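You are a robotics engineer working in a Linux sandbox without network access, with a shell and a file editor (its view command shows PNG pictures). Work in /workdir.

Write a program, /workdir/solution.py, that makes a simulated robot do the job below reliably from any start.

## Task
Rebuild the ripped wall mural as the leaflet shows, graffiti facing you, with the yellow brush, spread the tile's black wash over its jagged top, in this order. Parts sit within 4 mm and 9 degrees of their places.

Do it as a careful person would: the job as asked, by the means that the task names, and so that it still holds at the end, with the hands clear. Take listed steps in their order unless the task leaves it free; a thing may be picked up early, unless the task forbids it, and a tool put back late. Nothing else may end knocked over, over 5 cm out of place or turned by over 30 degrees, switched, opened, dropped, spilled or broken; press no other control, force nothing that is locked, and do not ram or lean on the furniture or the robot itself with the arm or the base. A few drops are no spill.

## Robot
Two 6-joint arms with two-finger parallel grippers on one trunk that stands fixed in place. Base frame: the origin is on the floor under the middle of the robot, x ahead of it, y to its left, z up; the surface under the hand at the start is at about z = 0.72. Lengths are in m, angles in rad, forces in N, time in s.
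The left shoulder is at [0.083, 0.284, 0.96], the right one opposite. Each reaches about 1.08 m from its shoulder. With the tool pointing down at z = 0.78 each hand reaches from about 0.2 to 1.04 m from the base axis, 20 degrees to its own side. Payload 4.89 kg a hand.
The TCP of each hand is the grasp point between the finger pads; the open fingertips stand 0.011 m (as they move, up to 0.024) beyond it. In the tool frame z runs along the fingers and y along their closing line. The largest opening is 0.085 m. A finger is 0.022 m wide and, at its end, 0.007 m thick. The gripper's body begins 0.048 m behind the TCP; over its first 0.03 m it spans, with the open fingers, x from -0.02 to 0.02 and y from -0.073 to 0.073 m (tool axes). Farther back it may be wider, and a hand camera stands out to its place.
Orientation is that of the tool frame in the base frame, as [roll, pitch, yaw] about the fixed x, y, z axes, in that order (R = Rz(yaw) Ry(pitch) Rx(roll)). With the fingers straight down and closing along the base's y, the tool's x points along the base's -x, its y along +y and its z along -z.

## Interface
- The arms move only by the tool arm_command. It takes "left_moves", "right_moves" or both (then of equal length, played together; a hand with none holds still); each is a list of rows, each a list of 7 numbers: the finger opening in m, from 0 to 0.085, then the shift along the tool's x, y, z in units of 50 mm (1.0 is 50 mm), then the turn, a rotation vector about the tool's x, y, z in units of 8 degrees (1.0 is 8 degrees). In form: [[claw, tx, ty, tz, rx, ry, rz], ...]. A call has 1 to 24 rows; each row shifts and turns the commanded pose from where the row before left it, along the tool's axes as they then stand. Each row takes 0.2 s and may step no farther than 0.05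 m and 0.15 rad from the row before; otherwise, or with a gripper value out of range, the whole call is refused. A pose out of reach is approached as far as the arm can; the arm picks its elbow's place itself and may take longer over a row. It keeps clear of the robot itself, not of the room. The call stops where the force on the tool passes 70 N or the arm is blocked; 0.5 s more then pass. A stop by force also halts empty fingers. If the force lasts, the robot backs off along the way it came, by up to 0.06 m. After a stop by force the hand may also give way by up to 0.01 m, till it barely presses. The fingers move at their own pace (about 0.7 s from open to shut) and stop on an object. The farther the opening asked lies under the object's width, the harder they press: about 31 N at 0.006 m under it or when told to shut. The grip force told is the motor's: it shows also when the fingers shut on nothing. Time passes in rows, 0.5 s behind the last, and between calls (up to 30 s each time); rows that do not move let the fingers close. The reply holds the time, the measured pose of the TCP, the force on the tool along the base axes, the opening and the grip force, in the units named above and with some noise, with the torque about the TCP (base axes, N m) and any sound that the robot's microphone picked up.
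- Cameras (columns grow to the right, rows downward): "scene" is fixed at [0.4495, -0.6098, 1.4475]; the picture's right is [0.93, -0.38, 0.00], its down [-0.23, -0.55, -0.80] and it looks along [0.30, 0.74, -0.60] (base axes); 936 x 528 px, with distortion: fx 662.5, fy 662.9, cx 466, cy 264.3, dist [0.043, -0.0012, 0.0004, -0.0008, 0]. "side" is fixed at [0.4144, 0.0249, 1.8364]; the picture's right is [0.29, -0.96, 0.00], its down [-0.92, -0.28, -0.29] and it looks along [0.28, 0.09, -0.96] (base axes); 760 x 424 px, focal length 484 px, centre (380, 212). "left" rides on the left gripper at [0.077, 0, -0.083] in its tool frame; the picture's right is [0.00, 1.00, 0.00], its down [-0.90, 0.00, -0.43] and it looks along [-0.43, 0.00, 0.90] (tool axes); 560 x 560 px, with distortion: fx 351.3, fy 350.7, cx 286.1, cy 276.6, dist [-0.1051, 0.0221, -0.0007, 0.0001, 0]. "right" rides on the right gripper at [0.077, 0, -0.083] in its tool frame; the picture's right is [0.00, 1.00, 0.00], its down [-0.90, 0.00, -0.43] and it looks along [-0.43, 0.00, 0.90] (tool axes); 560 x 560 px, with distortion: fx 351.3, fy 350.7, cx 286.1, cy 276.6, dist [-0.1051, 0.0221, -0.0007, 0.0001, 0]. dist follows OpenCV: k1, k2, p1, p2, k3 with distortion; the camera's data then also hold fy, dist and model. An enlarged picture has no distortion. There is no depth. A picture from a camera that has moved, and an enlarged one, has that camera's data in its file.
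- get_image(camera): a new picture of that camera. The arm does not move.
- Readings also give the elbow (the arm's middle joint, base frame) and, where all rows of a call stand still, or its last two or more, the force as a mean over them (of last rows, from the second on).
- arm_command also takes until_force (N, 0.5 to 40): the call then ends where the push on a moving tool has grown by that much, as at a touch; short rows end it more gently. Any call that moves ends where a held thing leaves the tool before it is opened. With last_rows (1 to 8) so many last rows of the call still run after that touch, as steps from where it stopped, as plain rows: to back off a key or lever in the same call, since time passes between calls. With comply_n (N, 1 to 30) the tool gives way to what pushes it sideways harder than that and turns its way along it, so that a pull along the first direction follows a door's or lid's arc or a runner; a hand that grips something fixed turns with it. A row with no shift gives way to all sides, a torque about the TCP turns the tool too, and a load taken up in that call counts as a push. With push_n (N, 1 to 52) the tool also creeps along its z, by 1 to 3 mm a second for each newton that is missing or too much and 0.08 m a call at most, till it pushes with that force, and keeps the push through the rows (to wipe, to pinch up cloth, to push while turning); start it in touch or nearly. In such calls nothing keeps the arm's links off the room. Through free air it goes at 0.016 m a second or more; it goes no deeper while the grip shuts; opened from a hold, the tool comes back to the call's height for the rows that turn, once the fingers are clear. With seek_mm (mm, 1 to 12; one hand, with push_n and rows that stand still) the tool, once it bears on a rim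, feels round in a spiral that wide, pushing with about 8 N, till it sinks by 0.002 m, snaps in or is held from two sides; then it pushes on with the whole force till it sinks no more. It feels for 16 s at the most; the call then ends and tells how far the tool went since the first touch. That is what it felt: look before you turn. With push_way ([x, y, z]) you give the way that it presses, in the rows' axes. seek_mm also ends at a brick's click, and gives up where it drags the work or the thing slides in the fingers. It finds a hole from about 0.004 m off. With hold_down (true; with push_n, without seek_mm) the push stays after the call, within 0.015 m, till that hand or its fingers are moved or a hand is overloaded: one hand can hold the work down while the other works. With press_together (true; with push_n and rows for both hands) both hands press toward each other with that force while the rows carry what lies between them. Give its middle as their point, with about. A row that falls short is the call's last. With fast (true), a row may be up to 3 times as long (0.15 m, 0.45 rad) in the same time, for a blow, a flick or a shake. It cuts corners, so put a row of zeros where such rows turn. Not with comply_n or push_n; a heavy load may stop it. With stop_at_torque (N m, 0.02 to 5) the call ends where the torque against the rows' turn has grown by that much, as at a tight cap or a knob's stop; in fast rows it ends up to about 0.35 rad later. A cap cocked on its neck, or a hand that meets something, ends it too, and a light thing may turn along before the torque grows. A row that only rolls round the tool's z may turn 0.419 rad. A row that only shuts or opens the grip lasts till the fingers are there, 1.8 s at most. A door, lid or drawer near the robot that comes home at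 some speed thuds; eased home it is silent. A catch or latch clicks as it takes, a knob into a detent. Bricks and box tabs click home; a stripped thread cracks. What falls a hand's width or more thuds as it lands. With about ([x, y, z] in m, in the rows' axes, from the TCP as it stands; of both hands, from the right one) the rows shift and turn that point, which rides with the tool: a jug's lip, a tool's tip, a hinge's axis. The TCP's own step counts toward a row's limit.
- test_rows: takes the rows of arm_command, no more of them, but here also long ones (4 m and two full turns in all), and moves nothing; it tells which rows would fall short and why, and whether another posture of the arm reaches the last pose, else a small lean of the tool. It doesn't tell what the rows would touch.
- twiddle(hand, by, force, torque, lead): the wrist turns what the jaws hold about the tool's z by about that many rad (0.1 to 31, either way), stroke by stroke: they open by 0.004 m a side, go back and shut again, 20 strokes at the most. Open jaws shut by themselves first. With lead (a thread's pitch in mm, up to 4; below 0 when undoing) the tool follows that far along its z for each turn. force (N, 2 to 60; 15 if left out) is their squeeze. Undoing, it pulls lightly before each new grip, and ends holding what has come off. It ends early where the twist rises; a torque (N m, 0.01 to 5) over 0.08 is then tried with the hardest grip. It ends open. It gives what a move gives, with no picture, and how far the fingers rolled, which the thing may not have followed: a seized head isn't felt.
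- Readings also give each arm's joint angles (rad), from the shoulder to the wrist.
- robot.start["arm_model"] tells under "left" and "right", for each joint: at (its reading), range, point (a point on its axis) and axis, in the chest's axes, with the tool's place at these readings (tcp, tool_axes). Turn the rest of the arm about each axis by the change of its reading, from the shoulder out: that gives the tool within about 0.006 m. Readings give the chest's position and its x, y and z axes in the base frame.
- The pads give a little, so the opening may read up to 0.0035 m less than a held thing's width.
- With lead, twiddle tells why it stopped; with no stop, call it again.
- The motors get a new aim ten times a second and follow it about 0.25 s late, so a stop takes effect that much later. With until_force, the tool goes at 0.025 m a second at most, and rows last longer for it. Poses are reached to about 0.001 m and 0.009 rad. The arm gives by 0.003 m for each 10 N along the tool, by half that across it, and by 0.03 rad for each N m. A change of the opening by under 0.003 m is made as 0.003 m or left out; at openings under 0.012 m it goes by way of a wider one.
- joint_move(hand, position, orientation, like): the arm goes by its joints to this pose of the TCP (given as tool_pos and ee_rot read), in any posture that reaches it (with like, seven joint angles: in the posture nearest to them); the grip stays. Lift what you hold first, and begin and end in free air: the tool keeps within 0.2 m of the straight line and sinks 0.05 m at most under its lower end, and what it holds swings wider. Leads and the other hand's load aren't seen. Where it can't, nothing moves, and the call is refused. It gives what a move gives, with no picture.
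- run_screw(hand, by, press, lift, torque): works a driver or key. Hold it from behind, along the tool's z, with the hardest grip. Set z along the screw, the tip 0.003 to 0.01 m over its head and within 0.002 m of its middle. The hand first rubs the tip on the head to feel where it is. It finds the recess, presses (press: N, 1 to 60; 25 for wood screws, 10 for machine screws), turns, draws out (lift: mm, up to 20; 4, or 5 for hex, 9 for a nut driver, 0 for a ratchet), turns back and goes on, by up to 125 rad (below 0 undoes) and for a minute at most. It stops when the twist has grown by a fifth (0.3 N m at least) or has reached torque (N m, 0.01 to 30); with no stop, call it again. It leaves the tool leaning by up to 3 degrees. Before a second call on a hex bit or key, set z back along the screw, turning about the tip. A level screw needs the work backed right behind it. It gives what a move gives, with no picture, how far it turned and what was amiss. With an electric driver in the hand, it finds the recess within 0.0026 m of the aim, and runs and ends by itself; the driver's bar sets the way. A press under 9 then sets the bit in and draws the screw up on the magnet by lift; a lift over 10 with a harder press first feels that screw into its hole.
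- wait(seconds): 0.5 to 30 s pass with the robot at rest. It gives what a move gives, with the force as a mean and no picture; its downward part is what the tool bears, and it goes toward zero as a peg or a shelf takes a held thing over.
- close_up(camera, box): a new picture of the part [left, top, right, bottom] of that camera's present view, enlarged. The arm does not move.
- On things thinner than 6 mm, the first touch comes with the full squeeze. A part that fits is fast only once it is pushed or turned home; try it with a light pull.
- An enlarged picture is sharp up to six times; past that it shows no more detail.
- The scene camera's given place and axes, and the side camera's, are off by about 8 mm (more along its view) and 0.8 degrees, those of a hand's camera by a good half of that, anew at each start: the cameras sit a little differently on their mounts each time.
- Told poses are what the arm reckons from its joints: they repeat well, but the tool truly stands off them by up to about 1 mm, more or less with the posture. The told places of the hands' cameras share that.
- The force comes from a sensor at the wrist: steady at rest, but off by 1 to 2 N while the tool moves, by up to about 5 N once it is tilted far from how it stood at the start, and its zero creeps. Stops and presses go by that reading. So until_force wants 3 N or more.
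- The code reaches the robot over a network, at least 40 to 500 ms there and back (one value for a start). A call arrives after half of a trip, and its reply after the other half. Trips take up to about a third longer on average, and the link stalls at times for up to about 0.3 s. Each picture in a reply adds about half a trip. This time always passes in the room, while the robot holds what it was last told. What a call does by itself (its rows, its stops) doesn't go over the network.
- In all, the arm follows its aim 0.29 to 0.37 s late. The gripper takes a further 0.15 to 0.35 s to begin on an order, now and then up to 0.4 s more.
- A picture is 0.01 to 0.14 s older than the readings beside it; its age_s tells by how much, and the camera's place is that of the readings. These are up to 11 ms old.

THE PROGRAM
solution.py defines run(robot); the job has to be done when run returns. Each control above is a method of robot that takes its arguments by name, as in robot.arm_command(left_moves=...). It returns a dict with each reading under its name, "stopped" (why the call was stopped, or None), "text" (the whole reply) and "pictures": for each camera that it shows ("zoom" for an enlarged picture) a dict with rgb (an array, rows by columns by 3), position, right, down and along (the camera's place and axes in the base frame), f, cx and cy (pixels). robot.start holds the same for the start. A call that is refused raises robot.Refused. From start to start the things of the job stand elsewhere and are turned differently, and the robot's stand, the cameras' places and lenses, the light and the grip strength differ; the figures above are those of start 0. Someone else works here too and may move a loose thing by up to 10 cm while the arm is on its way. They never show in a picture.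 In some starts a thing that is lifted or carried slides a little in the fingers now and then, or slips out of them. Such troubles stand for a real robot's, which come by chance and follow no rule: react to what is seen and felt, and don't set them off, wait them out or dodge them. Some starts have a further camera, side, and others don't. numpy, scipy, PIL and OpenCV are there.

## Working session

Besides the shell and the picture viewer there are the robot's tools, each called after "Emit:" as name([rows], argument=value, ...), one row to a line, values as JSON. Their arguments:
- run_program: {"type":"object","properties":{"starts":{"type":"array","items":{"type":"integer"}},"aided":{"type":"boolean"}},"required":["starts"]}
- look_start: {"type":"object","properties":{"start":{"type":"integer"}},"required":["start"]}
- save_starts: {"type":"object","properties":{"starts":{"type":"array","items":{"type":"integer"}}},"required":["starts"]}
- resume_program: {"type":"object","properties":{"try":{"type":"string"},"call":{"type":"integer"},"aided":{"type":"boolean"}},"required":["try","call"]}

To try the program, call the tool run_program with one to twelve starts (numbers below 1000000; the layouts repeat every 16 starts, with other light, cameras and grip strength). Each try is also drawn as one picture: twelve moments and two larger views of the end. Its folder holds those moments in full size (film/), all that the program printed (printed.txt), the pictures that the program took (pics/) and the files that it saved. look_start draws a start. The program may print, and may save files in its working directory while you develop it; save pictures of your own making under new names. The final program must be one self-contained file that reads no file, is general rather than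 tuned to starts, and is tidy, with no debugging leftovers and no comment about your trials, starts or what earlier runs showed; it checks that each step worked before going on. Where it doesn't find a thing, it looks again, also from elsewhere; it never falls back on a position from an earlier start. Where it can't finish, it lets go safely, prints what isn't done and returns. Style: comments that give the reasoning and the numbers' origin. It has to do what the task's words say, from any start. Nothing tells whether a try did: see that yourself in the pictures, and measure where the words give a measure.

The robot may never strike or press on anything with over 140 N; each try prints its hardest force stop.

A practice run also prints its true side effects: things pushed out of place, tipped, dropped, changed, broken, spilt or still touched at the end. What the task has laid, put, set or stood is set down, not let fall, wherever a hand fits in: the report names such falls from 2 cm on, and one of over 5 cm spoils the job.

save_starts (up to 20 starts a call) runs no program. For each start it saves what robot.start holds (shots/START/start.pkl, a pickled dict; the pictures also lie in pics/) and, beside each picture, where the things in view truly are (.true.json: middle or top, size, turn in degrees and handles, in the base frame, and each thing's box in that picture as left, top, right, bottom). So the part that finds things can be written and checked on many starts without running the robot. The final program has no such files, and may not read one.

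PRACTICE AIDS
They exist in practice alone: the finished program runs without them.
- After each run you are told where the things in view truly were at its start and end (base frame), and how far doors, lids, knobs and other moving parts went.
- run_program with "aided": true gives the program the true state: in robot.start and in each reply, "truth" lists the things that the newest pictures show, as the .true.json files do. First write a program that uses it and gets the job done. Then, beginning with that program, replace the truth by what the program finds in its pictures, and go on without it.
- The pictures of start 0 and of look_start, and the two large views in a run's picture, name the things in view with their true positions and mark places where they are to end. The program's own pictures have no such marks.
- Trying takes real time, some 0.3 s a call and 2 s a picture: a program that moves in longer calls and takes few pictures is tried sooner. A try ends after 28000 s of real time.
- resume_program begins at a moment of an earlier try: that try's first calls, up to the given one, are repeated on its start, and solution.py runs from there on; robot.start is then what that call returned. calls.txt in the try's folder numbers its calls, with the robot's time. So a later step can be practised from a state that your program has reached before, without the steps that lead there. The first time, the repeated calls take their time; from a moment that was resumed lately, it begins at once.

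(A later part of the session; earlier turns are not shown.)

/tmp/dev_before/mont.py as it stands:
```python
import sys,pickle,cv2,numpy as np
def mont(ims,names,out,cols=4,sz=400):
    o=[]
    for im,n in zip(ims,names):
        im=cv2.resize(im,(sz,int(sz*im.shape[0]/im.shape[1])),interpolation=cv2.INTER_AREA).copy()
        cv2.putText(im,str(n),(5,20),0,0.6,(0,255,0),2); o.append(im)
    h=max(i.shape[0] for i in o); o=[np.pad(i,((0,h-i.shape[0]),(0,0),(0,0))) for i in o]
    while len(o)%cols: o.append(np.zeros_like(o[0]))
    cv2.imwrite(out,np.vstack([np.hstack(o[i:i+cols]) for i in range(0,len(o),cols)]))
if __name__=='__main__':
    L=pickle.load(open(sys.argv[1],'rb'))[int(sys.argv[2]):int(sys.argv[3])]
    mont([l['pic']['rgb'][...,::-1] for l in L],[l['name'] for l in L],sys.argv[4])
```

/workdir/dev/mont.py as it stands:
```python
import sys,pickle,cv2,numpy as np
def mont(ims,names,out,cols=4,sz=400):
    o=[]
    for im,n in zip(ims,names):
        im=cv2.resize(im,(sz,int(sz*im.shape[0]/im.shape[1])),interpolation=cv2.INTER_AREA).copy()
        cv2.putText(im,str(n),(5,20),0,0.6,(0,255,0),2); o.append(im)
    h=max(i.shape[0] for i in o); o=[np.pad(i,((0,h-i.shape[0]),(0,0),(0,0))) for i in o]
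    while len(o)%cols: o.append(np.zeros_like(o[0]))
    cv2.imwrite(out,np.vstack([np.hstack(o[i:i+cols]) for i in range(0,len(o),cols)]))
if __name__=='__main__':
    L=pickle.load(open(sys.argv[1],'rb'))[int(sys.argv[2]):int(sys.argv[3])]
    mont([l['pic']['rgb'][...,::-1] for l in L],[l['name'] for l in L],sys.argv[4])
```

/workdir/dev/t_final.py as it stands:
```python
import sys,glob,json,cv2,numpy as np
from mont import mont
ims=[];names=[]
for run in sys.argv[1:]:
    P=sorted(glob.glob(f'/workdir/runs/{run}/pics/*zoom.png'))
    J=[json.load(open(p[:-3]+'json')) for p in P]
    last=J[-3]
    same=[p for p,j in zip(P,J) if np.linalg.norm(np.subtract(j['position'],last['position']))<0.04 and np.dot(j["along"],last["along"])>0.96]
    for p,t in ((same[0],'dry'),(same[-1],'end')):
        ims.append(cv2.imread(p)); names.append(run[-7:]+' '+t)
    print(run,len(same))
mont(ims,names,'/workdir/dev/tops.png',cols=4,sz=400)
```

Emit:
run_program(starts=[51,52,53,55,56,57,58,59,60,61,62,63])

```text
start 51: the program ran to its end; ended at 934 s after 385 calls; force stops 0; side effects: none; picture: runs/048_start51/film.png
truly, at the start (base frame, m): blue wall piece middle [0.816, -0.197, 0.743], turned -131.0 degrees; green wall piece middle [0.8, 0.314, 0.744], turned -82.0 degrees; red wall piece middle [0.929, -0.202, 0.741], turned 154.0 degrees; purple wall piece middle [0.925, 0.088, 0.741], turned -142.0 degrees; yellow wall piece middle [0.769, 0.465, 0.741], turned -18.0 degrees; small wall piece middle [0.727, -0.042, 0.736], turned 161.0 degrees; jagged wall top middle [0.671, 0.357, 0.748], turned -64.0 degrees; yellow brush middle [0.625, 0.045, 0.744], turned -83.0 degrees; wash tile middle [0.65, -0.2, 0.724], turned -87.0 degrees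; mould plate middle [0.71, -0.342, 0.75], turned -90.0 degrees; brush rest middle [0.624, 0.054, 0.732], turned -83.0 degrees; mould plate middle [0.71, -0.386, 0.75], turned -90.0 degrees; mould plate middle [0.71, -0.43, 0.75], turned -90.0 degrees; plate holder middle [0.71, -0.43, 0.727], turned -90.0 degrees; mould plate middle [0.71, -0.474, 0.75], turned -90.0 degrees
truly, at the end (base frame, m): blue wall piece middle [0.819, 0.111, 0.763], turned -90.0 degrees; green wall piece middle [0.82, 0.03, 0.764], turned -90.0 degrees; red wall piece middle [0.82, 0.134, 0.799], turned -90.0 degrees; purple wall piece middle [0.82, 0.008, 0.799], turned -90.0 degrees; yellow wall piece middle [0.821, 0.071, 0.799], turned -90.0 degrees; small wall piece middle [0.82, 0.008, 0.836], turned -90.0 degrees; jagged wall top middle [0.82, 0.089, 0.848], turned 90.0 degrees; yellow brush middle [0.624, 0.043, 0.744], turned -83.0 degrees; mould plate middle [0.71, -0.518, 0.75], turned -90.0 degrees; mould plate middle [0.71, -0.474, 0.75], turned -90.0 degrees; mould plate middle [0.71, -0.43, 0.75], turned -90.0 degrees
the jagged top is not where it was seen; looking again
The mural is rebuilt and its top is washed.

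start 52: the program ran to its end; ended at 886 s after 369 calls; force stops 0; side effects: none; picture: runs/048_start52/film.png
truly, at the start (base frame, m): blue wall piece middle [0.914, -0.064, 0.743], turned 96.0 degrees; green wall piece middle [0.777, 0.207, 0.744], turned -76.0 degrees; red wall piece middle [0.817, -0.175, 0.741], turned 60.0 degrees; purple wall piece middle [0.863, 0.202, 0.741], turned -110.0 degrees; yellow wall piece middle [0.613, 0.165, 0.741], turned -66.0 degrees; small wall piece middle [0.919, -0.201, 0.736], turned 180.0 degrees; jagged wall top middle [0.735, 0.376, 0.748], turned 48.0 degrees; yellow brush middle [0.66, -0.079, 0.744], turned -120.0 degrees; wash tile middle [0.65, -0.25, 0.724], turned -87.0 degrees; brush rest middle [0.664, -0.071, 0.732], turned -120.0 degrees; mould plate middle [0.71, -0.392, 0.75], turned -90.0 degrees; mould plate middle [0.71, -0.436, 0.75], turned -90.0 degrees; mould plate middle [0.71, -0.48, 0.75], turned -90.0 degrees; plate holder middle [0.71, -0.48, 0.727], turned -90.0 degrees
truly, at the end (base frame, m): blue wall piece middle [0.82, 0.06, 0.763], turned -90.0 degrees; green wall piece middle [0.819, -0.021, 0.764], turned -90.0 degrees; red wall piece middle [0.821, 0.083, 0.799], turned -90.0 degrees; purple wall piece middle [0.82, -0.043, 0.799], turned -90.0 degrees; yellow wall piece middle [0.821, 0.02, 0.799], turned -90.0 degrees; small wall piece middle [0.821, -0.042, 0.836], turned -91.0 degrees; jagged wall top middle [0.82, 0.039, 0.848], turned 89.0 degrees; yellow brush middle [0.662, -0.077, 0.744], turned -120.0 degrees; mould plate middle [0.71, -0.48, 0.75], turned -90.0 degrees; mould plate middle [0.71, -0.524, 0.75], turned -90.0 degrees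; mould plate middle [0.71, -0.436, 0.75], turned -90.0 degrees; mould plate middle [0.71, -0.568, 0.75], turned -90.0 degrees
The mural is rebuilt and its top is washed.

start 53: the program ran to its end; ended at 1443 s after 613 calls; force stops 0; side effects: none; picture: runs/048_start53/film.png
truly, at the start (base frame, m): blue wall piece middle [0.742, -0.183, 0.743], turned 80.0 degrees; green wall piece middle [0.669, 0.186, 0.744], turned -88.0 degrees; red wall piece middle [0.837, -0.183, 0.741], turned -97.0 degrees; purple wall piece middle [0.734, 0.054, 0.741], turned -162.0 degrees; yellow wall piece middle [0.861, 0.406, 0.741], turned 139.0 degrees; small wall piece middle [0.896, -0.179, 0.736], turned -13.0 degrees; jagged wall top middle [0.898, 0.178, 0.748], turned -83.0 degrees; yellow brush middle [0.624, 0.01, 0.744], turned -115.0 degrees; wash tile middle [0.65, -0.25, 0.724], turned -87.0 degrees; brush rest middle [0.628, 0.019, 0.732], turned -115.0 degrees
truly, at the end (base frame, m): blue wall piece middle [0.821, 0.061, 0.763], turned -90.0 degrees; green wall piece middle [0.82, -0.02, 0.764], turned -90.0 degrees; red wall piece middle [0.82, 0.084, 0.799], turned -90.0 degrees; purple wall piece middle [0.819, -0.042, 0.799], turned -90.0 degrees; yellow wall piece middle [0.821, 0.021, 0.799], turned -90.0 degrees; small wall piece middle [0.82, -0.041, 0.836], turned -90.0 degrees; jagged wall top middle [0.82, 0.039, 0.848], turned 89.0 degrees; yellow brush middle [0.624, 0.01, 0.744], turned -115.0 degrees; mould plate middle [0.71, -0.48, 0.75], turned -90.0 degrees; mould plate middle [0.71, -0.524, 0.75], turned -90.0 degrees; mould plate middle [0.71, -0.436, 0.75], turned -90.0 degrees; mould plate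 middle [0.71, -0.568, 0.75], turned -90.0 degrees
the green piece is not in the fingers any more; looking again
the red piece is not in the fingers any more; looking again
The mural is rebuilt and its top is washed.

start 55: the program ran to its end; ended at 996 s after 375 calls; force stops 0; side effects: none; picture: runs/048_start55/film.png
truly, at the start (base frame, m): blue wall piece middle [0.767, -0.156, 0.743], turned 11.0 degrees; green wall piece middle [0.717, 0.196, 0.744], turned -60.0 degrees; red wall piece middle [0.656, -0.149, 0.741], turned 77.0 degrees; purple wall piece middle [0.915, 0.095, 0.741], turned -83.0 degrees; yellow wall piece middle [0.596, 0.302, 0.741], turned 121.0 degrees; small wall piece middle [0.827, -0.284, 0.736], turned 108.0 degrees; jagged wall top middle [0.852, 0.301, 0.748], turned 57.0 degrees; yellow brush middle [0.661, 0.015, 0.744], turned -82.0 degrees; wash tile middle [0.65, -0.25, 0.724], turned -87.0 degrees; brush rest middle [0.659, 0.025, 0.732], turned -82.0 degrees; mould plate middle [0.71, -0.392, 0.75], turned -90.0 degrees
truly, at the end (base frame, m): blue wall piece middle [0.82, 0.06, 0.763], turned -90.0 degrees; green wall piece middle [0.82, -0.021, 0.764], turned -90.0 degrees; red wall piece middle [0.82, 0.083, 0.799], turned -90.0 degrees; purple wall piece middle [0.819, -0.043, 0.799], turned -90.0 degrees; yellow wall piece middle [0.82, 0.02, 0.799], turned -90.0 degrees; small wall piece middle [0.819, -0.042, 0.836], turned -90.0 degrees; jagged wall top middle [0.82, 0.039, 0.848], turned 90.0 degrees; yellow brush middle [0.662, 0.012, 0.744], turned -82.0 degrees; mould plate middle [0.71, -0.48, 0.75], turned -90.0 degrees; mould plate middle [0.71, -0.524, 0.75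], turned -90.0 degrees; mould plate middle [0.71, -0.436, 0.75], turned -90.0 degrees; mould plate middle [0.71, -0.568, 0.75], turned -90.0 degrees
The mural is rebuilt and its top is washed.

start 56: the program ran to its end; ended at 939 s after 338 calls; force stops 0; side effects: none; picture: runs/048_start56/film.png
truly, at the start (base frame, m): blue wall piece middle [0.896, -0.243, 0.743], turned -122.0 degrees; green wall piece middle [0.777, 0.261, 0.744], turned -81.0 degrees; red wall piece middle [0.795, -0.112, 0.741], turned -135.0 degrees; purple wall piece middle [0.643, 0.238, 0.741], turned -173.0 degrees; yellow wall piece middle [0.851, 0.419, 0.741], turned -48.0 degrees; small wall piece middle [0.745, -0.251, 0.736], turned 126.0 degrees; jagged wall top middle [0.847, 0.251, 0.748], turned -104.0 degrees; yellow brush middle [0.714, 0.094, 0.744], turned -76.0 degrees; wash tile middle [0.65, -0.2, 0.724], turned -87.0 degrees; brush rest middle [0.712, 0.103, 0.732], turned -76.0 degrees
truly, at the end (base frame, m): blue wall piece middle [0.82, 0.11, 0.763], turned -90.0 degrees; green wall piece middle [0.82, 0.03, 0.764], turned -90.0 degrees; red wall piece middle [0.821, 0.134, 0.799], turned -90.0 degrees; purple wall piece middle [0.82, 0.008, 0.799], turned -90.0 degrees; yellow wall piece middle [0.82, 0.07, 0.799], turned -90.0 degrees; jagged wall top middle [0.82, 0.089, 0.848], turned 89.0 degrees; yellow brush middle [0.715, 0.092, 0.744], turned -77.0 degrees; mould plate middle [0.71, -0.518, 0.75], turned -90.0 degrees; mould plate middle [0.71, -0.474, 0.75], turned -90.0 degrees; mould plate middle [0.71, -0.43, 0.75], turned -90.0 degrees
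The mural is rebuilt and its top is washed.

start 57: the program ran to its end; ended at 987 s after 422 calls; force stops 0; side effects: none; picture: runs/048_start57/film.png
truly, at the start (base frame, m): blue wall piece middle [0.849, -0.027, 0.743], turned -90.0 degrees; green wall piece middle [0.815, 0.324, 0.744], turned -68.0 degrees; red wall piece middle [0.596, -0.03, 0.741], turned -10.0 degrees; purple wall piece middle [0.739, 0.224, 0.741], turned -108.0 degrees; yellow wall piece middle [0.949, 0.428, 0.741], turned 169.0 degrees; small wall piece middle [0.664, -0.066, 0.736], turned 147.0 degrees; jagged wall top middle [0.588, 0.276, 0.748], turned 99.0 degrees; yellow brush middle [0.651, 0.101, 0.744], turned -78.0 degrees; wash tile middle [0.6, -0.2, 0.724], turned -87.0 degrees; mould plate middle [0.66, -0.342, 0.75], turned -90.0 degrees; mould plate middle [0.66, -0.386, 0.75], turned -90.0 degrees; brush rest middle [0.649, 0.11, 0.732], turned -78.0 degrees; mould plate middle [0.66, -0.43, 0.75], turned -90.0 degrees
truly, at the end (base frame, m): blue wall piece middle [0.77, 0.111, 0.763], turned -90.0 degrees; green wall piece middle [0.77, 0.03, 0.764], turned -90.0 degrees; red wall piece middle [0.77, 0.134, 0.799], turned -90.0 degrees; purple wall piece middle [0.769, 0.008, 0.799], turned -90.0 degrees; yellow wall piece middle [0.77, 0.071, 0.799], turned -90.0 degrees; small wall piece middle [0.771, 0.009, 0.836], turned -91.0 degrees; jagged wall top middle [0.77, 0.089, 0.848], turned 90.0 degrees; yellow brush middle [0.651, 0.099, 0.744], turned -77.0 degrees; mould plate middle [0.66, -0.518, 0.75], turned -90.0 degrees; mould plate middle [0.66, -0.474, 0.75], turned -90.0 degrees; mould plate middle [0.66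, -0.43, 0.75], turned -90.0 degrees; mould plate middle [0.66, -0.386, 0.75], turned -90.0 degrees; plate holder middle [0.66, -0.43, 0.727], turned -90.0 degrees; mould plate middle [0.66, -0.342, 0.75], turned -90.0 degrees
The mural is rebuilt and its top is washed.

start 58: the program ran to its end; ended at 976 s after 403 calls; force stops 0; side effects: none; picture: runs/048_start58/film.png
truly, at the start (base frame, m): blue wall piece middle [0.872, 0.128, 0.743], turned 83.0 degrees; green wall piece middle [0.716, 0.248, 0.744], turned -82.0 degrees; red wall piece middle [0.644, 0.17, 0.741], turned -36.0 degrees; purple wall piece middle [0.795, 0.254, 0.741], turned 2.0 degrees; yellow wall piece middle [0.642, 0.394, 0.741], turned -81.0 degrees; small wall piece middle [0.717, -0.16, 0.736], turned 25.0 degrees; jagged wall top middle [0.612, 0.277, 0.748], turned 28.0 degrees; yellow brush middle [0.635, -0.001, 0.744], turned -90.0 degrees; wash tile middle [0.6, -0.2, 0.724], turned -87.0 degrees; brush rest middle [0.635, 0.009, 0.732], turned -90.0 degrees; mould plate middle [0.66, -0.342, 0.75], turned -90.0 degrees; mould plate middle [0.66, -0.386, 0.75], turned -90.0 degrees
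truly, at the end (base frame, m): blue wall piece middle [0.769, 0.11, 0.763], turned -90.0 degrees; green wall piece middle [0.771, 0.029, 0.764], turned -90.0 degrees; red wall piece middle [0.77, 0.133, 0.799], turned -90.0 degrees; purple wall piece middle [0.77, 0.007, 0.799], turned -90.0 degrees; yellow wall piece middle [0.77, 0.07, 0.799], turned -90.0 degrees; small wall piece middle [0.769, 0.008, 0.836], turned -90.0 degrees; jagged wall top middle [0.77, 0.089, 0.848], turned 89.0 degrees; yellow brush middle [0.637, -0.002, 0.744], turned -90.0 degrees; mould plate middle [0.66, -0.518, 0.75], turned -90.0 degrees; mould plate middle [0.66, -0.474, 0.75], turned -90.0 degrees; mould plate middle [0.66, -0.43, 0.75], turned -90.0 degrees; mould plate middle [0.66, -0.386, 0.75], turned -90.0 degrees; plate holder middle [0.66, -0.43, 0.727], turned -90.0 degrees; mould plate middle [0.66, -0.342, 0.75], turned -90.0 degrees
the red piece is not where it was seen; looking again
The mural is rebuilt and its top is washed.

start 59: the program ran to its end; ended at 885 s after 384 calls; force stops 0; side effects: none; picture: runs/048_start59/film.png
truly, at the start (base frame, m): blue wall piece middle [0.839, -0.18, 0.743], turned -156.0 degrees; green wall piece middle [0.668, 0.194, 0.744], turned -113.0 degrees; red wall piece middle [0.657, -0.146, 0.741], turned -112.0 degrees; purple wall piece middle [0.607, -0.011, 0.741], turned 47.0 degrees; yellow wall piece middle [0.808, 0.203, 0.741], turned -24.0 degrees; small wall piece middle [0.816, -0.296, 0.736], turned -73.0 degrees; jagged wall top middle [0.689, 0.371, 0.748], turned -177.0 degrees; yellow brush middle [0.678, 0.009, 0.744], turned -99.0 degrees; brush rest middle [0.68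, 0.019, 0.732], turned -99.0 degrees; wash tile middle [0.65, -0.25, 0.724], turned -87.0 degrees
truly, at the end (base frame, m): blue wall piece middle [0.821, 0.06, 0.763], turned -90.0 degrees; green wall piece middle [0.82, -0.02, 0.764], turned -90.0 degrees; red wall piece middle [0.82, 0.084, 0.799], turned -90.0 degrees; purple wall piece middle [0.82, -0.042, 0.799], turned -90.0 degrees; yellow wall piece middle [0.821, 0.02, 0.799], turned -90.0 degrees; small wall piece middle [0.82, -0.041, 0.836], turned -91.0 degrees; jagged wall top middle [0.82, 0.039, 0.848], turned 89.0 degrees; yellow brush middle [0.678, 0.009, 0.744], turned -99.0 degrees; mould plate middle [0.71, -0.48, 0.75], turned -90.0 degrees; mould plate middle [0.71, -0.524, 0.75], turned -90.0 degrees; mould plate middle [0.71, -0.436, 0.75], turned -90.0 degrees; mould plate middle [0.71, -0.568, 0.75], turned -90.0 degrees
the small piece is not in the fingers any more; looking again
The mural is rebuilt and its top is washed.

start 60: the program ran to its end; ended at 1055 s after 408 calls; force stops 0; side effects: none; picture: runs/048_start60/film.png
truly, at the start (base frame, m): blue wall piece middle [0.925, -0.117, 0.743], turned 96.0 degrees; green wall piece middle [0.808, 0.314, 0.744], turned -109.0 degrees; red wall piece middle [0.854, -0.254, 0.741], turned 14.0 degrees; purple wall piece middle [0.982, 0.3, 0.741], turned 174.0 degrees; yellow wall piece middle [0.652, 0.305, 0.741], turned -162.0 degrees; small wall piece middle [0.746, -0.024, 0.736], turned -34.0 degrees; jagged wall top middle [0.628, 0.198, 0.748], turned -138.0 degrees; yellow brush middle [0.665, 0.003, 0.744], turned -81.0 degrees; wash tile middle [0.65, -0.2, 0.724], turned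 -87.0 degrees; mould plate middle [0.71, -0.342, 0.75], turned -90.0 degrees; mould plate middle [0.71, -0.386, 0.75], turned -90.0 degrees
truly, at the end (base frame, m): blue wall piece middle [0.82, 0.11, 0.763], turned -90.0 degrees; green wall piece middle [0.82, 0.03, 0.764], turned -90.0 degrees; red wall piece middle [0.82, 0.134, 0.799], turned -90.0 degrees; purple wall piece middle [0.82, 0.008, 0.799], turned -90.0 degrees; yellow wall piece middle [0.82, 0.071, 0.799], turned -90.0 degrees; small wall piece middle [0.819, 0.008, 0.836], turned -89.0 degrees; jagged wall top middle [0.82, 0.089, 0.848], turned 89.0 degrees; yellow brush middle [0.665, 0.001, 0.744], turned -81.0 degrees; mould plate middle [0.71, -0.518, 0.75], turned -90.0 degrees; mould plate middle [0.71, -0.474, 0.75], turned -90.0 degrees; mould plate middle [0.71, -0.43, 0.75], turned -90.0 degrees
The mural is rebuilt and its top is washed.

start 61: the program ran to its end; ended at 1040 s after 412 calls; force stops 0; side effects: none; picture: runs/048_start61/film.png
truly, at the start (base frame, m): blue wall piece middle [0.86, -0.188, 0.743], turned -60.0 degrees; green wall piece middle [0.736, 0.241, 0.744], turned -74.0 degrees; red wall piece middle [0.858, 0.014, 0.741], turned 51.0 degrees; purple wall piece middle [0.834, 0.307, 0.741], turned 8.0 degrees; yellow wall piece middle [0.992, 0.394, 0.741], turned 12.0 degrees; small wall piece middle [0.783, -0.206, 0.736], turned -10.0 degrees; jagged wall top middle [0.624, 0.258, 0.748], turned -46.0 degrees; yellow brush middle [0.624, 0.051, 0.744], turned -99.0 degrees; wash tile middle [0.6, -0.25, 0.724], turned -87.0 degrees; brush rest middle [0.625, 0.061, 0.732], turned -99.0 degrees; mould plate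 middle [0.66, -0.392, 0.75], turned -90.0 degrees
truly, at the end (base frame, m): blue wall piece middle [0.771, 0.06, 0.763], turned -90.0 degrees; green wall piece middle [0.77, -0.02, 0.764], turned -90.0 degrees; red wall piece middle [0.771, 0.083, 0.799], turned -90.0 degrees; purple wall piece middle [0.771, -0.043, 0.799], turned -90.0 degrees; yellow wall piece middle [0.771, 0.02, 0.799], turned -90.0 degrees; small wall piece middle [0.771, -0.042, 0.836], turned -90.0 degrees; jagged wall top middle [0.77, 0.039, 0.848], turned 89.0 degrees; yellow brush middle [0.627, 0.049, 0.744], turned -100.0 degrees; mould plate middle [0.66, -0.48, 0.75], turned -90.0 degrees; mould plate middle [0.66, -0.524, 0.75], turned -90.0 degrees; mould plate middle [0.66, -0.436, 0.75], turned -90.0 degrees; mould plate middle [0.66, -0.568, 0.75], turned -90.0 degrees; mould plate middle [0.66, -0.392, 0.75], turned -90.0 degrees; plate holder middle [0.66, -0.48, 0.727], turned -90.0 degrees
The mural is rebuilt and its top is washed.

start 62: the program ran to its end; ended at 874 s after 359 calls; force stops 0; side effects: none; picture: runs/048_start62/film.png
truly, at the start (base frame, m): blue wall piece middle [0.926, 0.098, 0.743], turned -94.0 degrees; green wall piece middle [0.699, 0.369, 0.744], turned -82.0 degrees; red wall piece middle [0.6, 0.158, 0.741], turned -140.0 degrees; purple wall piece middle [0.915, 0.391, 0.741], turned -1.0 degrees; yellow wall piece middle [0.986, 0.51, 0.741], turned -75.0 degrees; small wall piece middle [0.792, 0.014, 0.736], turned 19.0 degrees; jagged wall top middle [0.942, 0.287, 0.748], turned 89.0 degrees; yellow brush middle [0.702, 0.165, 0.744], turned -61.0 degrees; mould plate middle [0.71, -0.192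, 0.75], turned -90.0 degrees; wash tile middle [0.65, -0.05, 0.724], turned -87.0 degrees; mould plate middle [0.71, -0.236, 0.75], turned -90.0 degrees; mould plate middle [0.71, -0.28, 0.75], turned -90.0 degrees
truly, at the end (base frame, m): blue wall piece middle [0.819, 0.26, 0.763], turned -90.0 degrees; green wall piece middle [0.819, 0.179, 0.764], turned -90.0 degrees; red wall piece middle [0.82, 0.283, 0.799], turned -90.0 degrees; purple wall piece middle [0.819, 0.157, 0.799], turned -90.0 degrees; yellow wall piece middle [0.821, 0.22, 0.799], turned -90.0 degrees; small wall piece middle [0.819, 0.159, 0.836], turned -91.0 degrees; jagged wall top middle [0.82, 0.239, 0.848], turned 89.0 degrees; yellow brush middle [0.704, 0.164, 0.744], turned -61.0 degrees
The mural is rebuilt and its top is washed.

start 63: the program ran to its end; ended at 1003 s after 393 calls; force stops 0; side effects: none; picture: runs/048_start63/film.png
truly, at the start (base frame, m): blue wall piece middle [0.873, -0.088, 0.743], turned 35.0 degrees; green wall piece middle [0.809, 0.356, 0.744], turned -114.0 degrees; red wall piece middle [0.778, -0.181, 0.741], turned -131.0 degrees; purple wall piece middle [1.033, 0.316, 0.741], turned -42.0 degrees; yellow wall piece middle [0.696, 0.168, 0.741], turned -84.0 degrees; small wall piece middle [0.78, -0.088, 0.736], turned 74.0 degrees; jagged wall top middle [0.663, 0.275, 0.748], turned 23.0 degrees; yellow brush middle [0.629, 0.08, 0.744], turned -93.0 degrees; brush rest middle [0.63, 0.09, 0.732], turned -93.0 degrees; wash tile middle [0.65, -0.15, 0.724], turned -87.0 degrees; mould plate middle [0.71, -0.292, 0.75], turned -90.0 degrees; mould plate middle [0.71, -0.336, 0.75], turned -90.0 degrees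; mould plate middle [0.71, -0.38, 0.75], turned -90.0 degrees; plate holder middle [0.71, -0.38, 0.727], turned -90.0 degrees; mould plate middle [0.71, -0.424, 0.75], turned -90.0 degrees
truly, at the end (base frame, m): blue wall piece middle [0.819, 0.16, 0.763], turned -90.0 degrees; green wall piece middle [0.819, 0.08, 0.764], turned -90.0 degrees; red wall piece middle [0.82, 0.184, 0.799], turned -90.0 degrees; purple wall piece middle [0.819, 0.058, 0.799], turned -90.0 degrees; yellow wall piece middle [0.82, 0.12, 0.799], turned -90.0 degrees; small wall piece middle [0.819, 0.059, 0.836], turned -90.0 degrees; jagged wall top middle [0.82, 0.139, 0.848], turned 90.0 degrees; yellow brush middle [0.629, 0.081, 0.744], turned -93.0 degrees; mould plate middle [0.71, -0.468, 0.75], turned -90.0 degrees; mould plate middle [0.71, -0.424, 0.75], turned -90.0 degrees
the yellow piece is not where it was seen; looking again
The mural is rebuilt and its top is washed.
```

```bash
cd /workdir && cmp solution.py dev/final_048.py && echo same; ls runs | tail -15; cd dev && python3 -B t_final.py $(ls ../runs | grep ^048_)
```

```text
same
045_start54
046_start54
047_start54
048_start51
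048_start52
048_start53
048_start55
048_start56
048_start57
048_start58
048_start59
048_start60
048_start61
048_start62
048_start63
048_start51 3
048_start52 3
048_start53 3
048_start55 3
048_start56 3
048_start57 3
048_start58 3
048_start59 3
048_start60 3
048_start61 3
048_start62 3
048_start63 3
```

View /workdir/runs/048_start56/film.png

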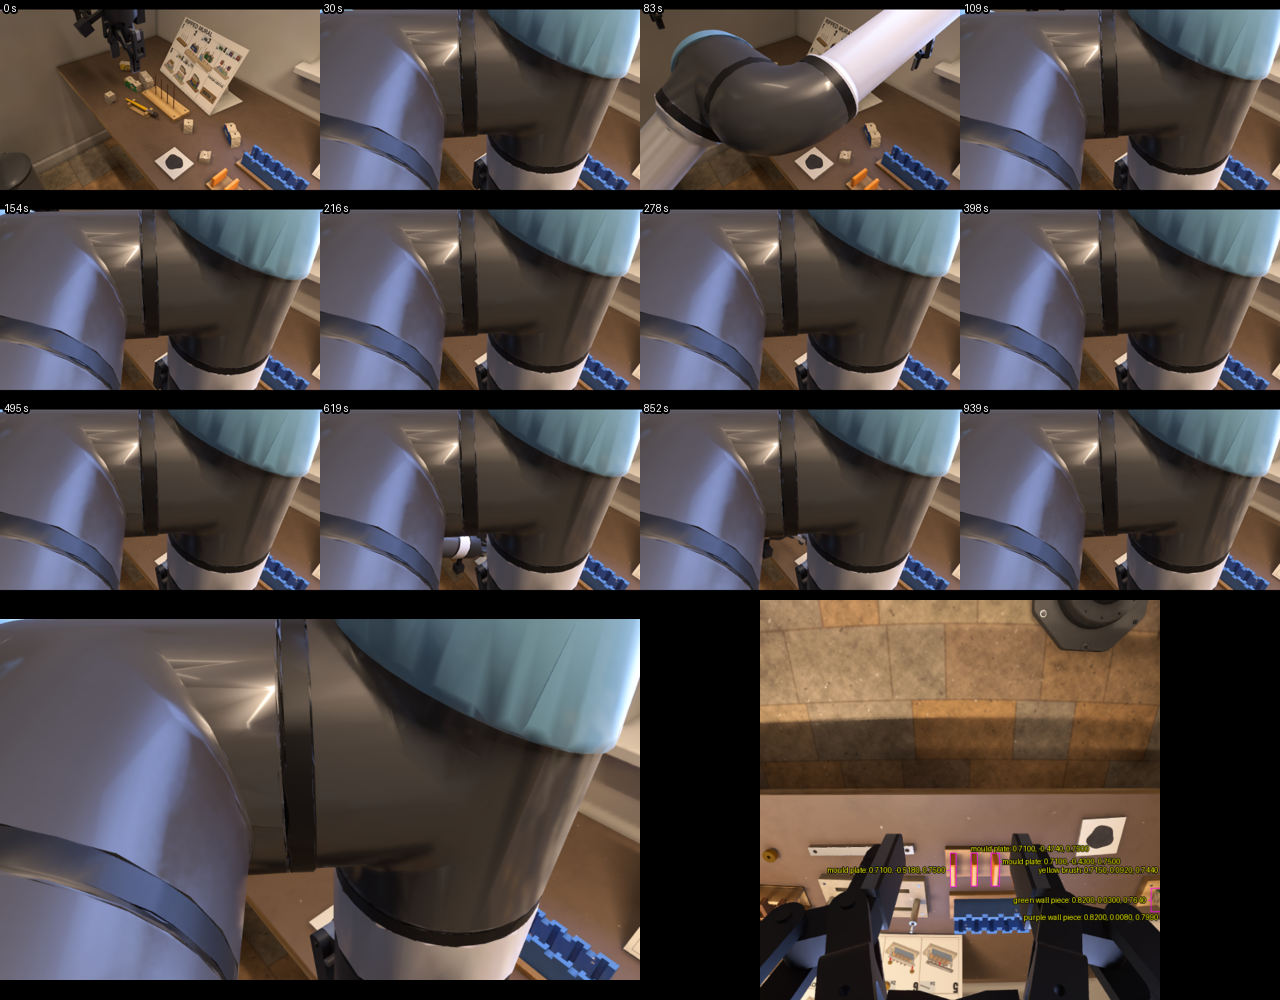

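View /workdir/dev/tops.png

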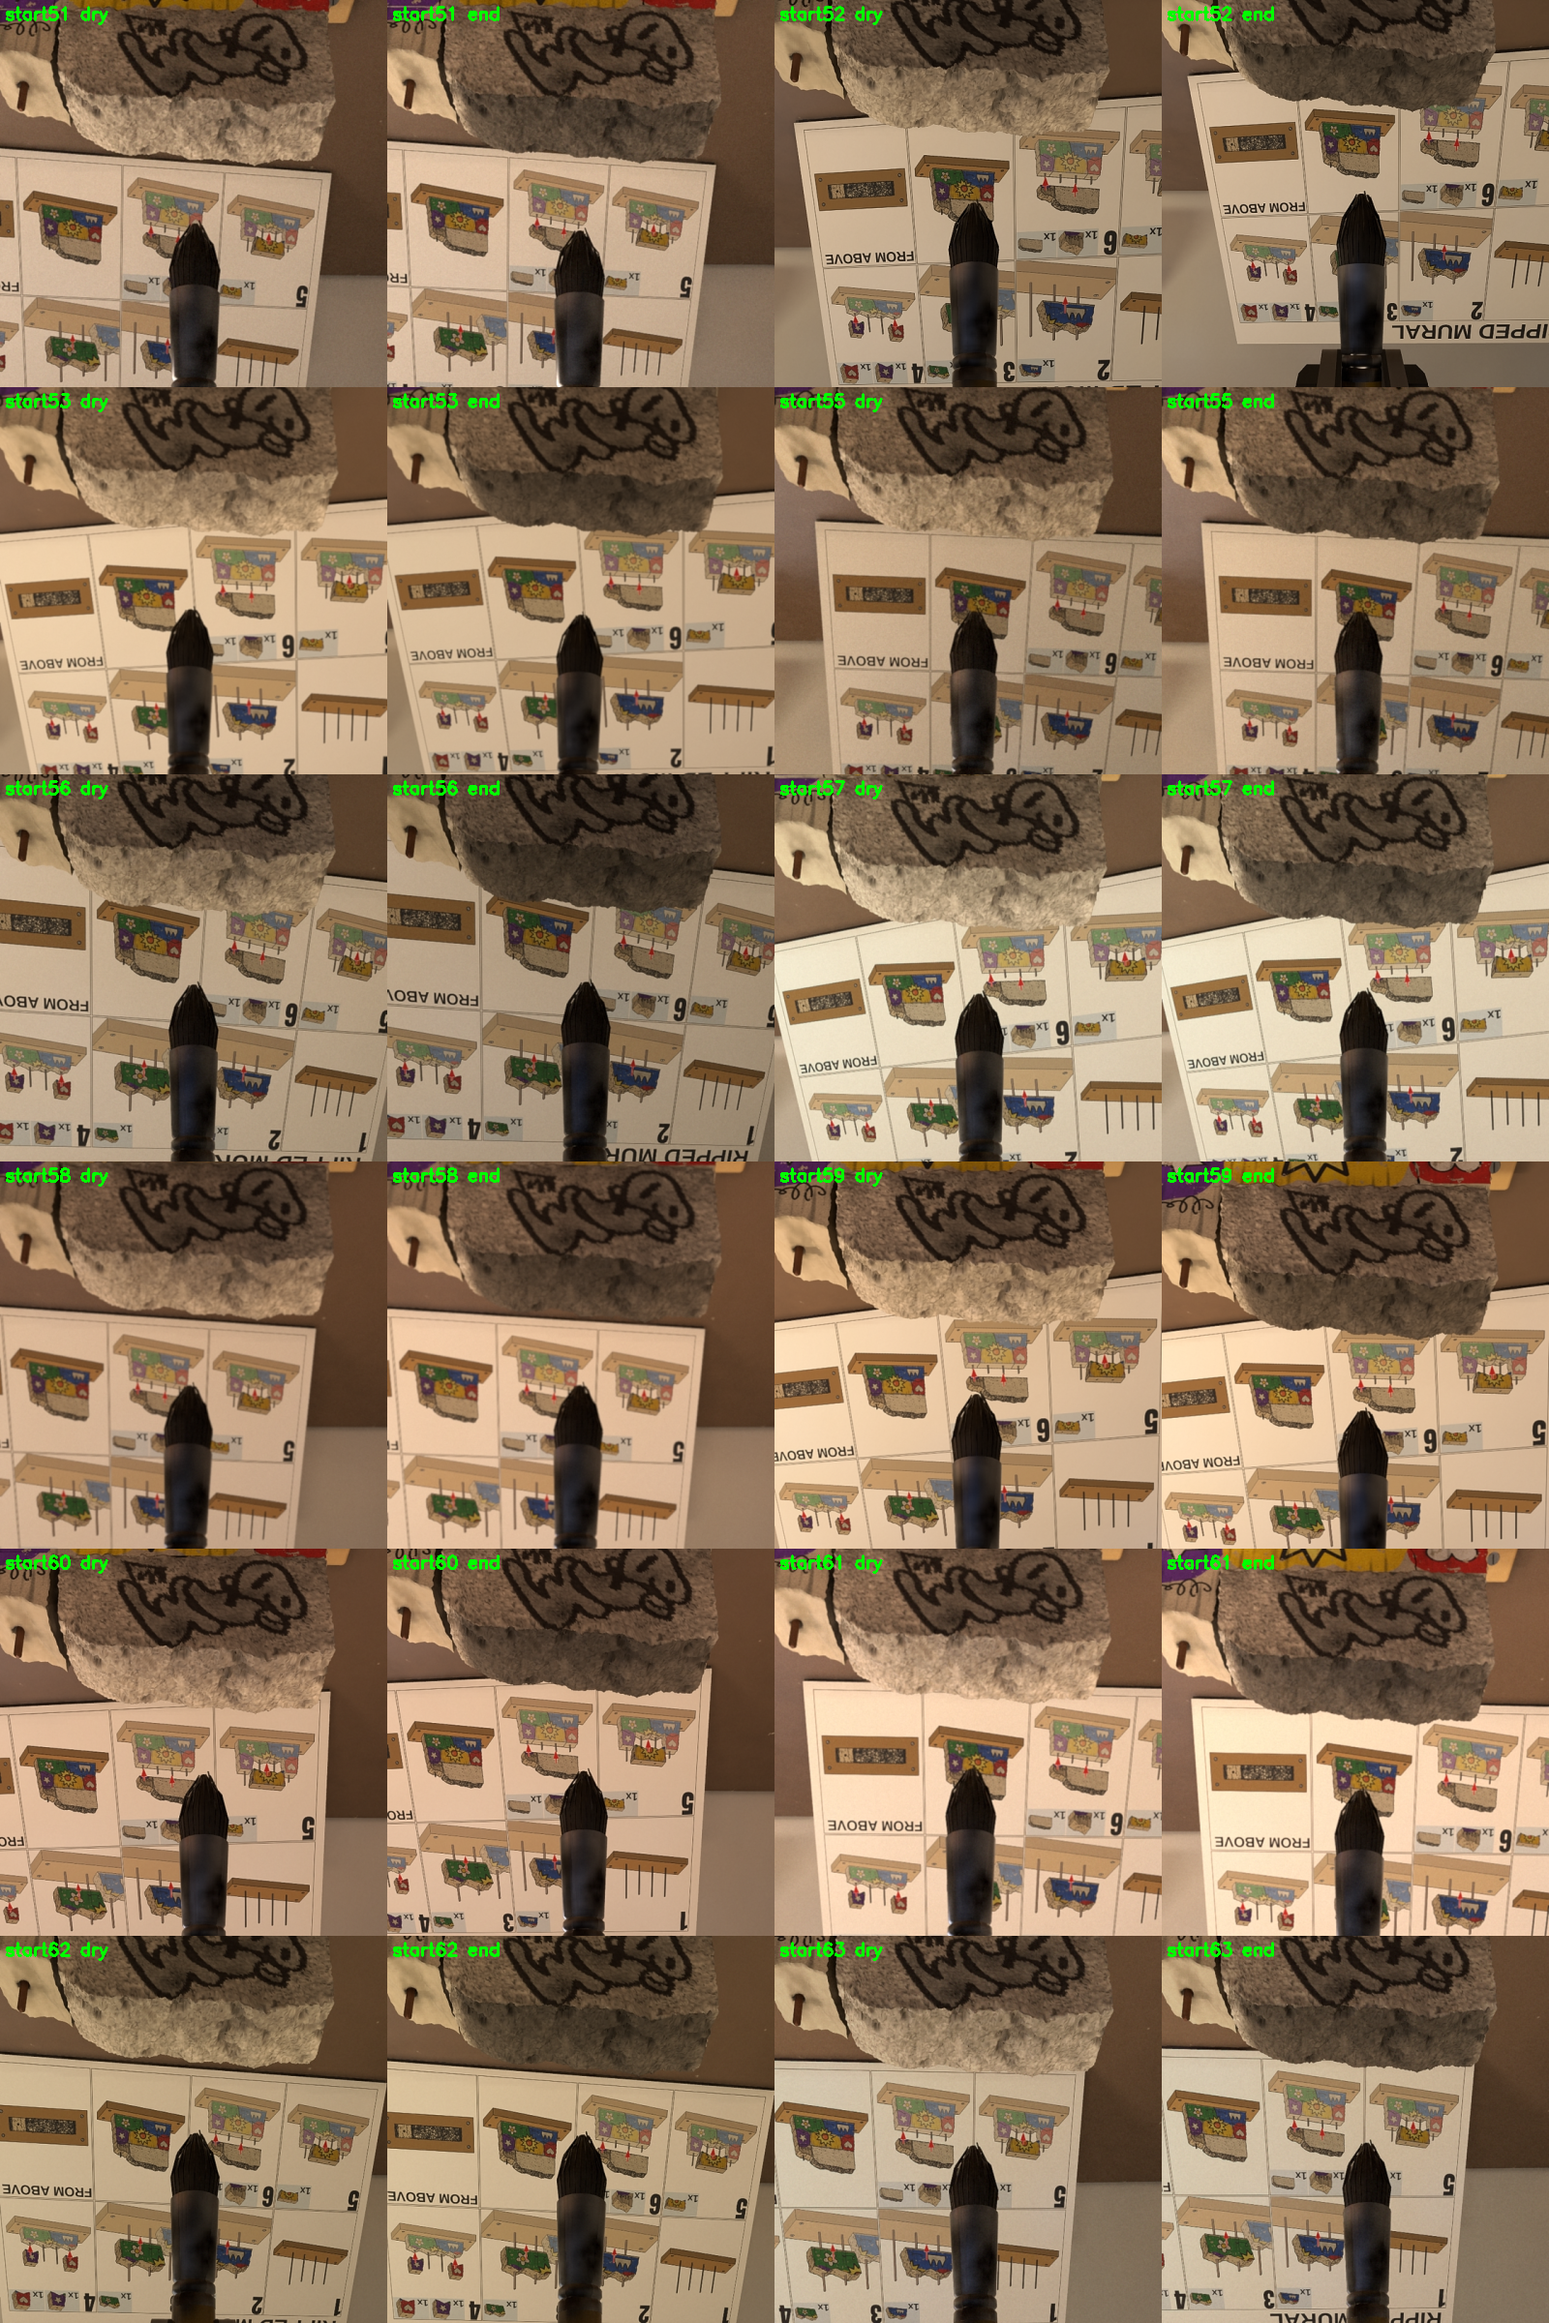

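```bash
cd /workdir/runs/048_start56; ls; ls pics | grep png | tail -20; cat printed.txt | tail -30
```

```text
calls.txt
film
film.png
pics
printed.txt
solution.py
246_zoom.png
250_zoom.png
253_zoom.png
257_zoom.png
258_zoom.png
265_zoom.png
280_zoom.png
281_zoom.png
299_zoom.png
300_zoom.png
319_zoom.png
322_zoom.png
323_zoom.png
340_zoom.png
341_zoom.png
359_zoom.png
360_zoom.png
377_zoom.png
384_zoom.png
386_zoom.png
The mural is rebuilt and its top is washed.
```

Emit:
run_program(starts=[64,65,66,70])

```text
start 64: the program ran to its end; ended at 993 s after 383 calls; force stops 0; side effects: none; picture: runs/049_start64/film.png
truly, at the start (base frame, m): blue wall piece middle [0.794, -0.175, 0.743], turned -102.0 degrees; green wall piece middle [0.799, 0.329, 0.744], turned -120.0 degrees; red wall piece middle [0.727, 0.179, 0.741], turned -86.0 degrees; purple wall piece middle [0.641, 0.205, 0.741], turned -171.0 degrees; yellow wall piece middle [0.891, 0.487, 0.741], turned 83.0 degrees; small wall piece middle [0.977, -0.193, 0.736], turned 72.0 degrees; jagged wall top middle [0.67, 0.357, 0.748], turned 4.0 degrees; yellow brush middle [0.642, 0.015, 0.744], turned -125.0 degrees; brush rest middle [0.648, 0.023, 0.732], turned -125.0 degrees
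truly, at the end (base frame, m): blue wall piece middle [0.821, 0.11, 0.763], turned -90.0 degrees; green wall piece middle [0.821, 0.029, 0.764], turned -90.0 degrees; red wall piece middle [0.82, 0.133, 0.799], turned -90.0 degrees; purple wall piece middle [0.819, 0.007, 0.799], turned -90.0 degrees; yellow wall piece middle [0.821, 0.07, 0.799], turned -90.0 degrees; small wall piece middle [0.821, 0.008, 0.836], turned -90.0 degrees; jagged wall top middle [0.82, 0.089, 0.848], turned 89.0 degrees; yellow brush middle [0.644, 0.012, 0.744], turned -125.0 degrees; mould plate middle [0.71, -0.518, 0.75], turned -90.0 degrees; mould plate middle [0.71, -0.474, 0.75], turned -90.0 degrees; mould plate middle [0.71, -0.43, 0.75], turned -90.0 degrees
The mural is rebuilt and its top is washed.

start 65: the program ran to its end; ended at 903 s after 344 calls; force stops 0; side effects: none; picture: runs/049_start65/film.png
truly, at the start (base frame, m): blue wall piece middle [0.805, -0.185, 0.743], turned -2.0 degrees; green wall piece middle [0.742, 0.169, 0.744], turned -125.0 degrees; red wall piece middle [0.731, -0.051, 0.741], turned -111.0 degrees; purple wall piece middle [0.659, 0.211, 0.741], turned -175.0 degrees; yellow wall piece middle [0.871, 0.213, 0.741], turned 47.0 degrees; small wall piece middle [0.828, -0.246, 0.736], turned -52.0 degrees; jagged wall top middle [0.825, 0.362, 0.748], turned 85.0 degrees; yellow brush middle [0.628, 0.052, 0.744], turned -72.0 degrees; wash tile middle [0.65, -0.25, 0.724], turned -87.0 degrees; mould plate middle [0.71, -0.392, 0.75], turned -90.0 degrees; mould plate middle [0.71, -0.436, 0.75], turned -90.0 degrees; mould plate middle [0.71, -0.48, 0.75], turned -90.0 degrees; plate holder middle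 [0.71, -0.48, 0.727], turned -90.0 degrees; mould plate middle [0.71, -0.524, 0.75], turned -90.0 degrees; mould side middle [0.826, -0.48, 0.756], turned -90.0 degrees; mould side middle [0.874, -0.48, 0.756], turned 90.0 degrees
truly, at the end (base frame, m): blue wall piece middle [0.82, 0.06, 0.763], turned -90.0 degrees; green wall piece middle [0.819, -0.021, 0.764], turned -90.0 degrees; red wall piece middle [0.82, 0.083, 0.799], turned -90.0 degrees; purple wall piece middle [0.819, -0.043, 0.799], turned -90.0 degrees; yellow wall piece middle [0.82, 0.02, 0.799], turned -90.0 degrees; small wall piece middle [0.82, -0.042, 0.836], turned -90.0 degrees; jagged wall top middle [0.821, 0.039, 0.848], turned 90.0 degrees; yellow brush middle [0.63, 0.051, 0.744], turned -72.0 degrees; mould plate middle [0.71, -0.48, 0.75], turned -90.0 degrees; mould plate middle [0.71, -0.524, 0.75], turned -90.0 degrees; mould plate middle [0.71, -0.436, 0.75], turned -90.0 degrees; mould plate middle [0.71, -0.568, 0.75], turned -90.0 degrees
The mural is rebuilt and its top is washed.

start 66: the program ran to its end; ended at 889 s after 356 calls; force stops 0; side effects: none; picture: runs/049_start66/film.png
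truly, at the start (base frame, m): blue wall piece middle [0.925, -0.197, 0.743], turned -94.0 degrees; green wall piece middle [0.785, 0.237, 0.744], turned -111.0 degrees; red wall piece middle [0.623, 0.145, 0.741], turned -174.0 degrees; purple wall piece middle [0.876, 0.182, 0.741], turned -147.0 degrees; yellow wall piece middle [0.89, 0.352, 0.741], turned 37.0 degrees; small wall piece middle [0.922, 0.076, 0.736], turned -65.0 degrees; jagged wall top middle [0.66, 0.279, 0.748], turned -128.0 degrees; yellow brush middle [0.661, -0.052, 0.744], turned -53.0 degrees; wash tile middle [0.65, -0.25, 0.724], turned -87.0 degrees; brush rest middle [0.655, -0.045, 0.732], turned -53.0 degrees; mould plate middle [0.71, -0.392, 0.75], turned -90.0 degrees
truly, at the end (base frame, m): blue wall piece middle [0.82, 0.06, 0.763], turned -90.0 degrees; green wall piece middle [0.82, -0.02, 0.764], turned -90.0 degrees; red wall piece middle [0.821, 0.084, 0.799], turned -90.0 degrees; purple wall piece middle [0.82, -0.043, 0.799], turned -90.0 degrees; yellow wall piece middle [0.82, 0.02, 0.799], turned -90.0 degrees; small wall piece middle [0.82, -0.042, 0.836], turned -89.0 degrees; jagged wall top middle [0.82, 0.039, 0.848], turned 89.0 degrees; yellow brush middle [0.663, -0.051, 0.744], turned -53.0 degrees; mould plate middle [0.71, -0.48, 0.75], turned -90.0 degrees; mould plate middle [0.71, -0.524, 0.75], turned -90.0 degrees; mould plate middle [0.71, -0.436, 0.75], turned -90.0 degrees; mould plate middle [0.71, -0.568, 0.75], turned -90.0 degrees
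The mural is rebuilt and its top is washed.

start 70: the program ran to its end; ended at 1378 s after 636 calls; force stops 0; side effects: none; picture: runs/049_start70/film.png
truly, at the start (base frame, m): blue wall piece middle [0.908, -0.295, 0.743], turned -120.0 degrees; green wall piece middle [0.768, 0.228, 0.744], turned -97.0 degrees; red wall piece middle [0.869, -0.177, 0.741], turned 97.0 degrees; purple wall piece middle [0.705, 0.081, 0.741], turned 86.0 degrees; yellow wall piece middle [0.9, 0.363, 0.741], turned 55.0 degrees; small wall piece middle [0.781, -0.336, 0.736], turned -6.0 degrees; jagged wall top middle [0.649, 0.263, 0.748], turned -47.0 degrees; yellow brush middle [0.668, -0.066, 0.744], turned -65.0 degrees; wash tile middle [0.65, -0.25, 0.724], turned -87.0 degrees; brush rest middle [0.663, -0.058, 0.732], turned -65.0 degrees; mould plate middle [0.71, -0.392, 0.75], turned -90.0 degrees; mould plate middle [0.71, -0.436, 0.75], turned -90.0 degrees
truly, at the end (base frame, m): blue wall piece middle [0.821, 0.06, 0.763], turned -90.0 degrees; green wall piece middle [0.819, -0.021, 0.764], turned -90.0 degrees; red wall piece middle [0.82, 0.083, 0.799], turned -90.0 degrees; purple wall piece middle [0.82, -0.043, 0.799], turned -90.0 degrees; yellow wall piece middle [0.82, 0.02, 0.799], turned -90.0 degrees; small wall piece middle [0.82, -0.042, 0.836], turned -90.0 degrees; jagged wall top middle [0.82, 0.039, 0.848], turned 89.0 degrees; yellow brush middle [0.672, -0.068, 0.744], turned -65.0 degrees; mould plate middle [0.71, -0.48, 0.75], turned -90.0 degrees; mould plate middle [0.71, -0.524, 0.75], turned -90.0 degrees; mould plate middle [0.71, -0.436, 0.75], turned -90.0 degrees; mould plate middle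 [0.71, -0.568, 0.75], turned -90.0 degrees
the small piece is not in the fingers any more; looking again
no hand got at the small piece; looking again
the small piece is not in the fingers any more; looking again
the jagged top is not in the fingers any more; looking again
the jagged top is not in the fingers any more; looking again
the brush has shifted in the fingers; looking again
The mural is rebuilt and its top is washed.
```

```bash
cd /workdir && cmp solution.py dev/final_048.py && echo same; cd dev && python3 -B t_final.py $(ls ../runs | grep ^049_); cat ../runs/049_start70/printed.txt; grep -n -i -E "thud|slip|left the|leant|stopp" ../runs/049_start70/calls.txt | head -40; head -5 ../runs/049_start70/calls.txt
```

```text
same
049_start64 3
049_start65 3
049_start66 3
049_start70 3
the small piece is not in the fingers any more; looking again
no hand got at the small piece; looking again
the small piece is not in the fingers any more; looking again
the jagged top is not in the fingers any more; looking again
the jagged top is not in the fingers any more; looking again
the brush has shifted in the fingers; looking again
The mural is rebuilt and its top is washed.
1 2.9 s arm_command
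2 5.4 s arm_command
3 5.5 s close_up
4 9.9 s arm_command
5 10.0 s close_up
```

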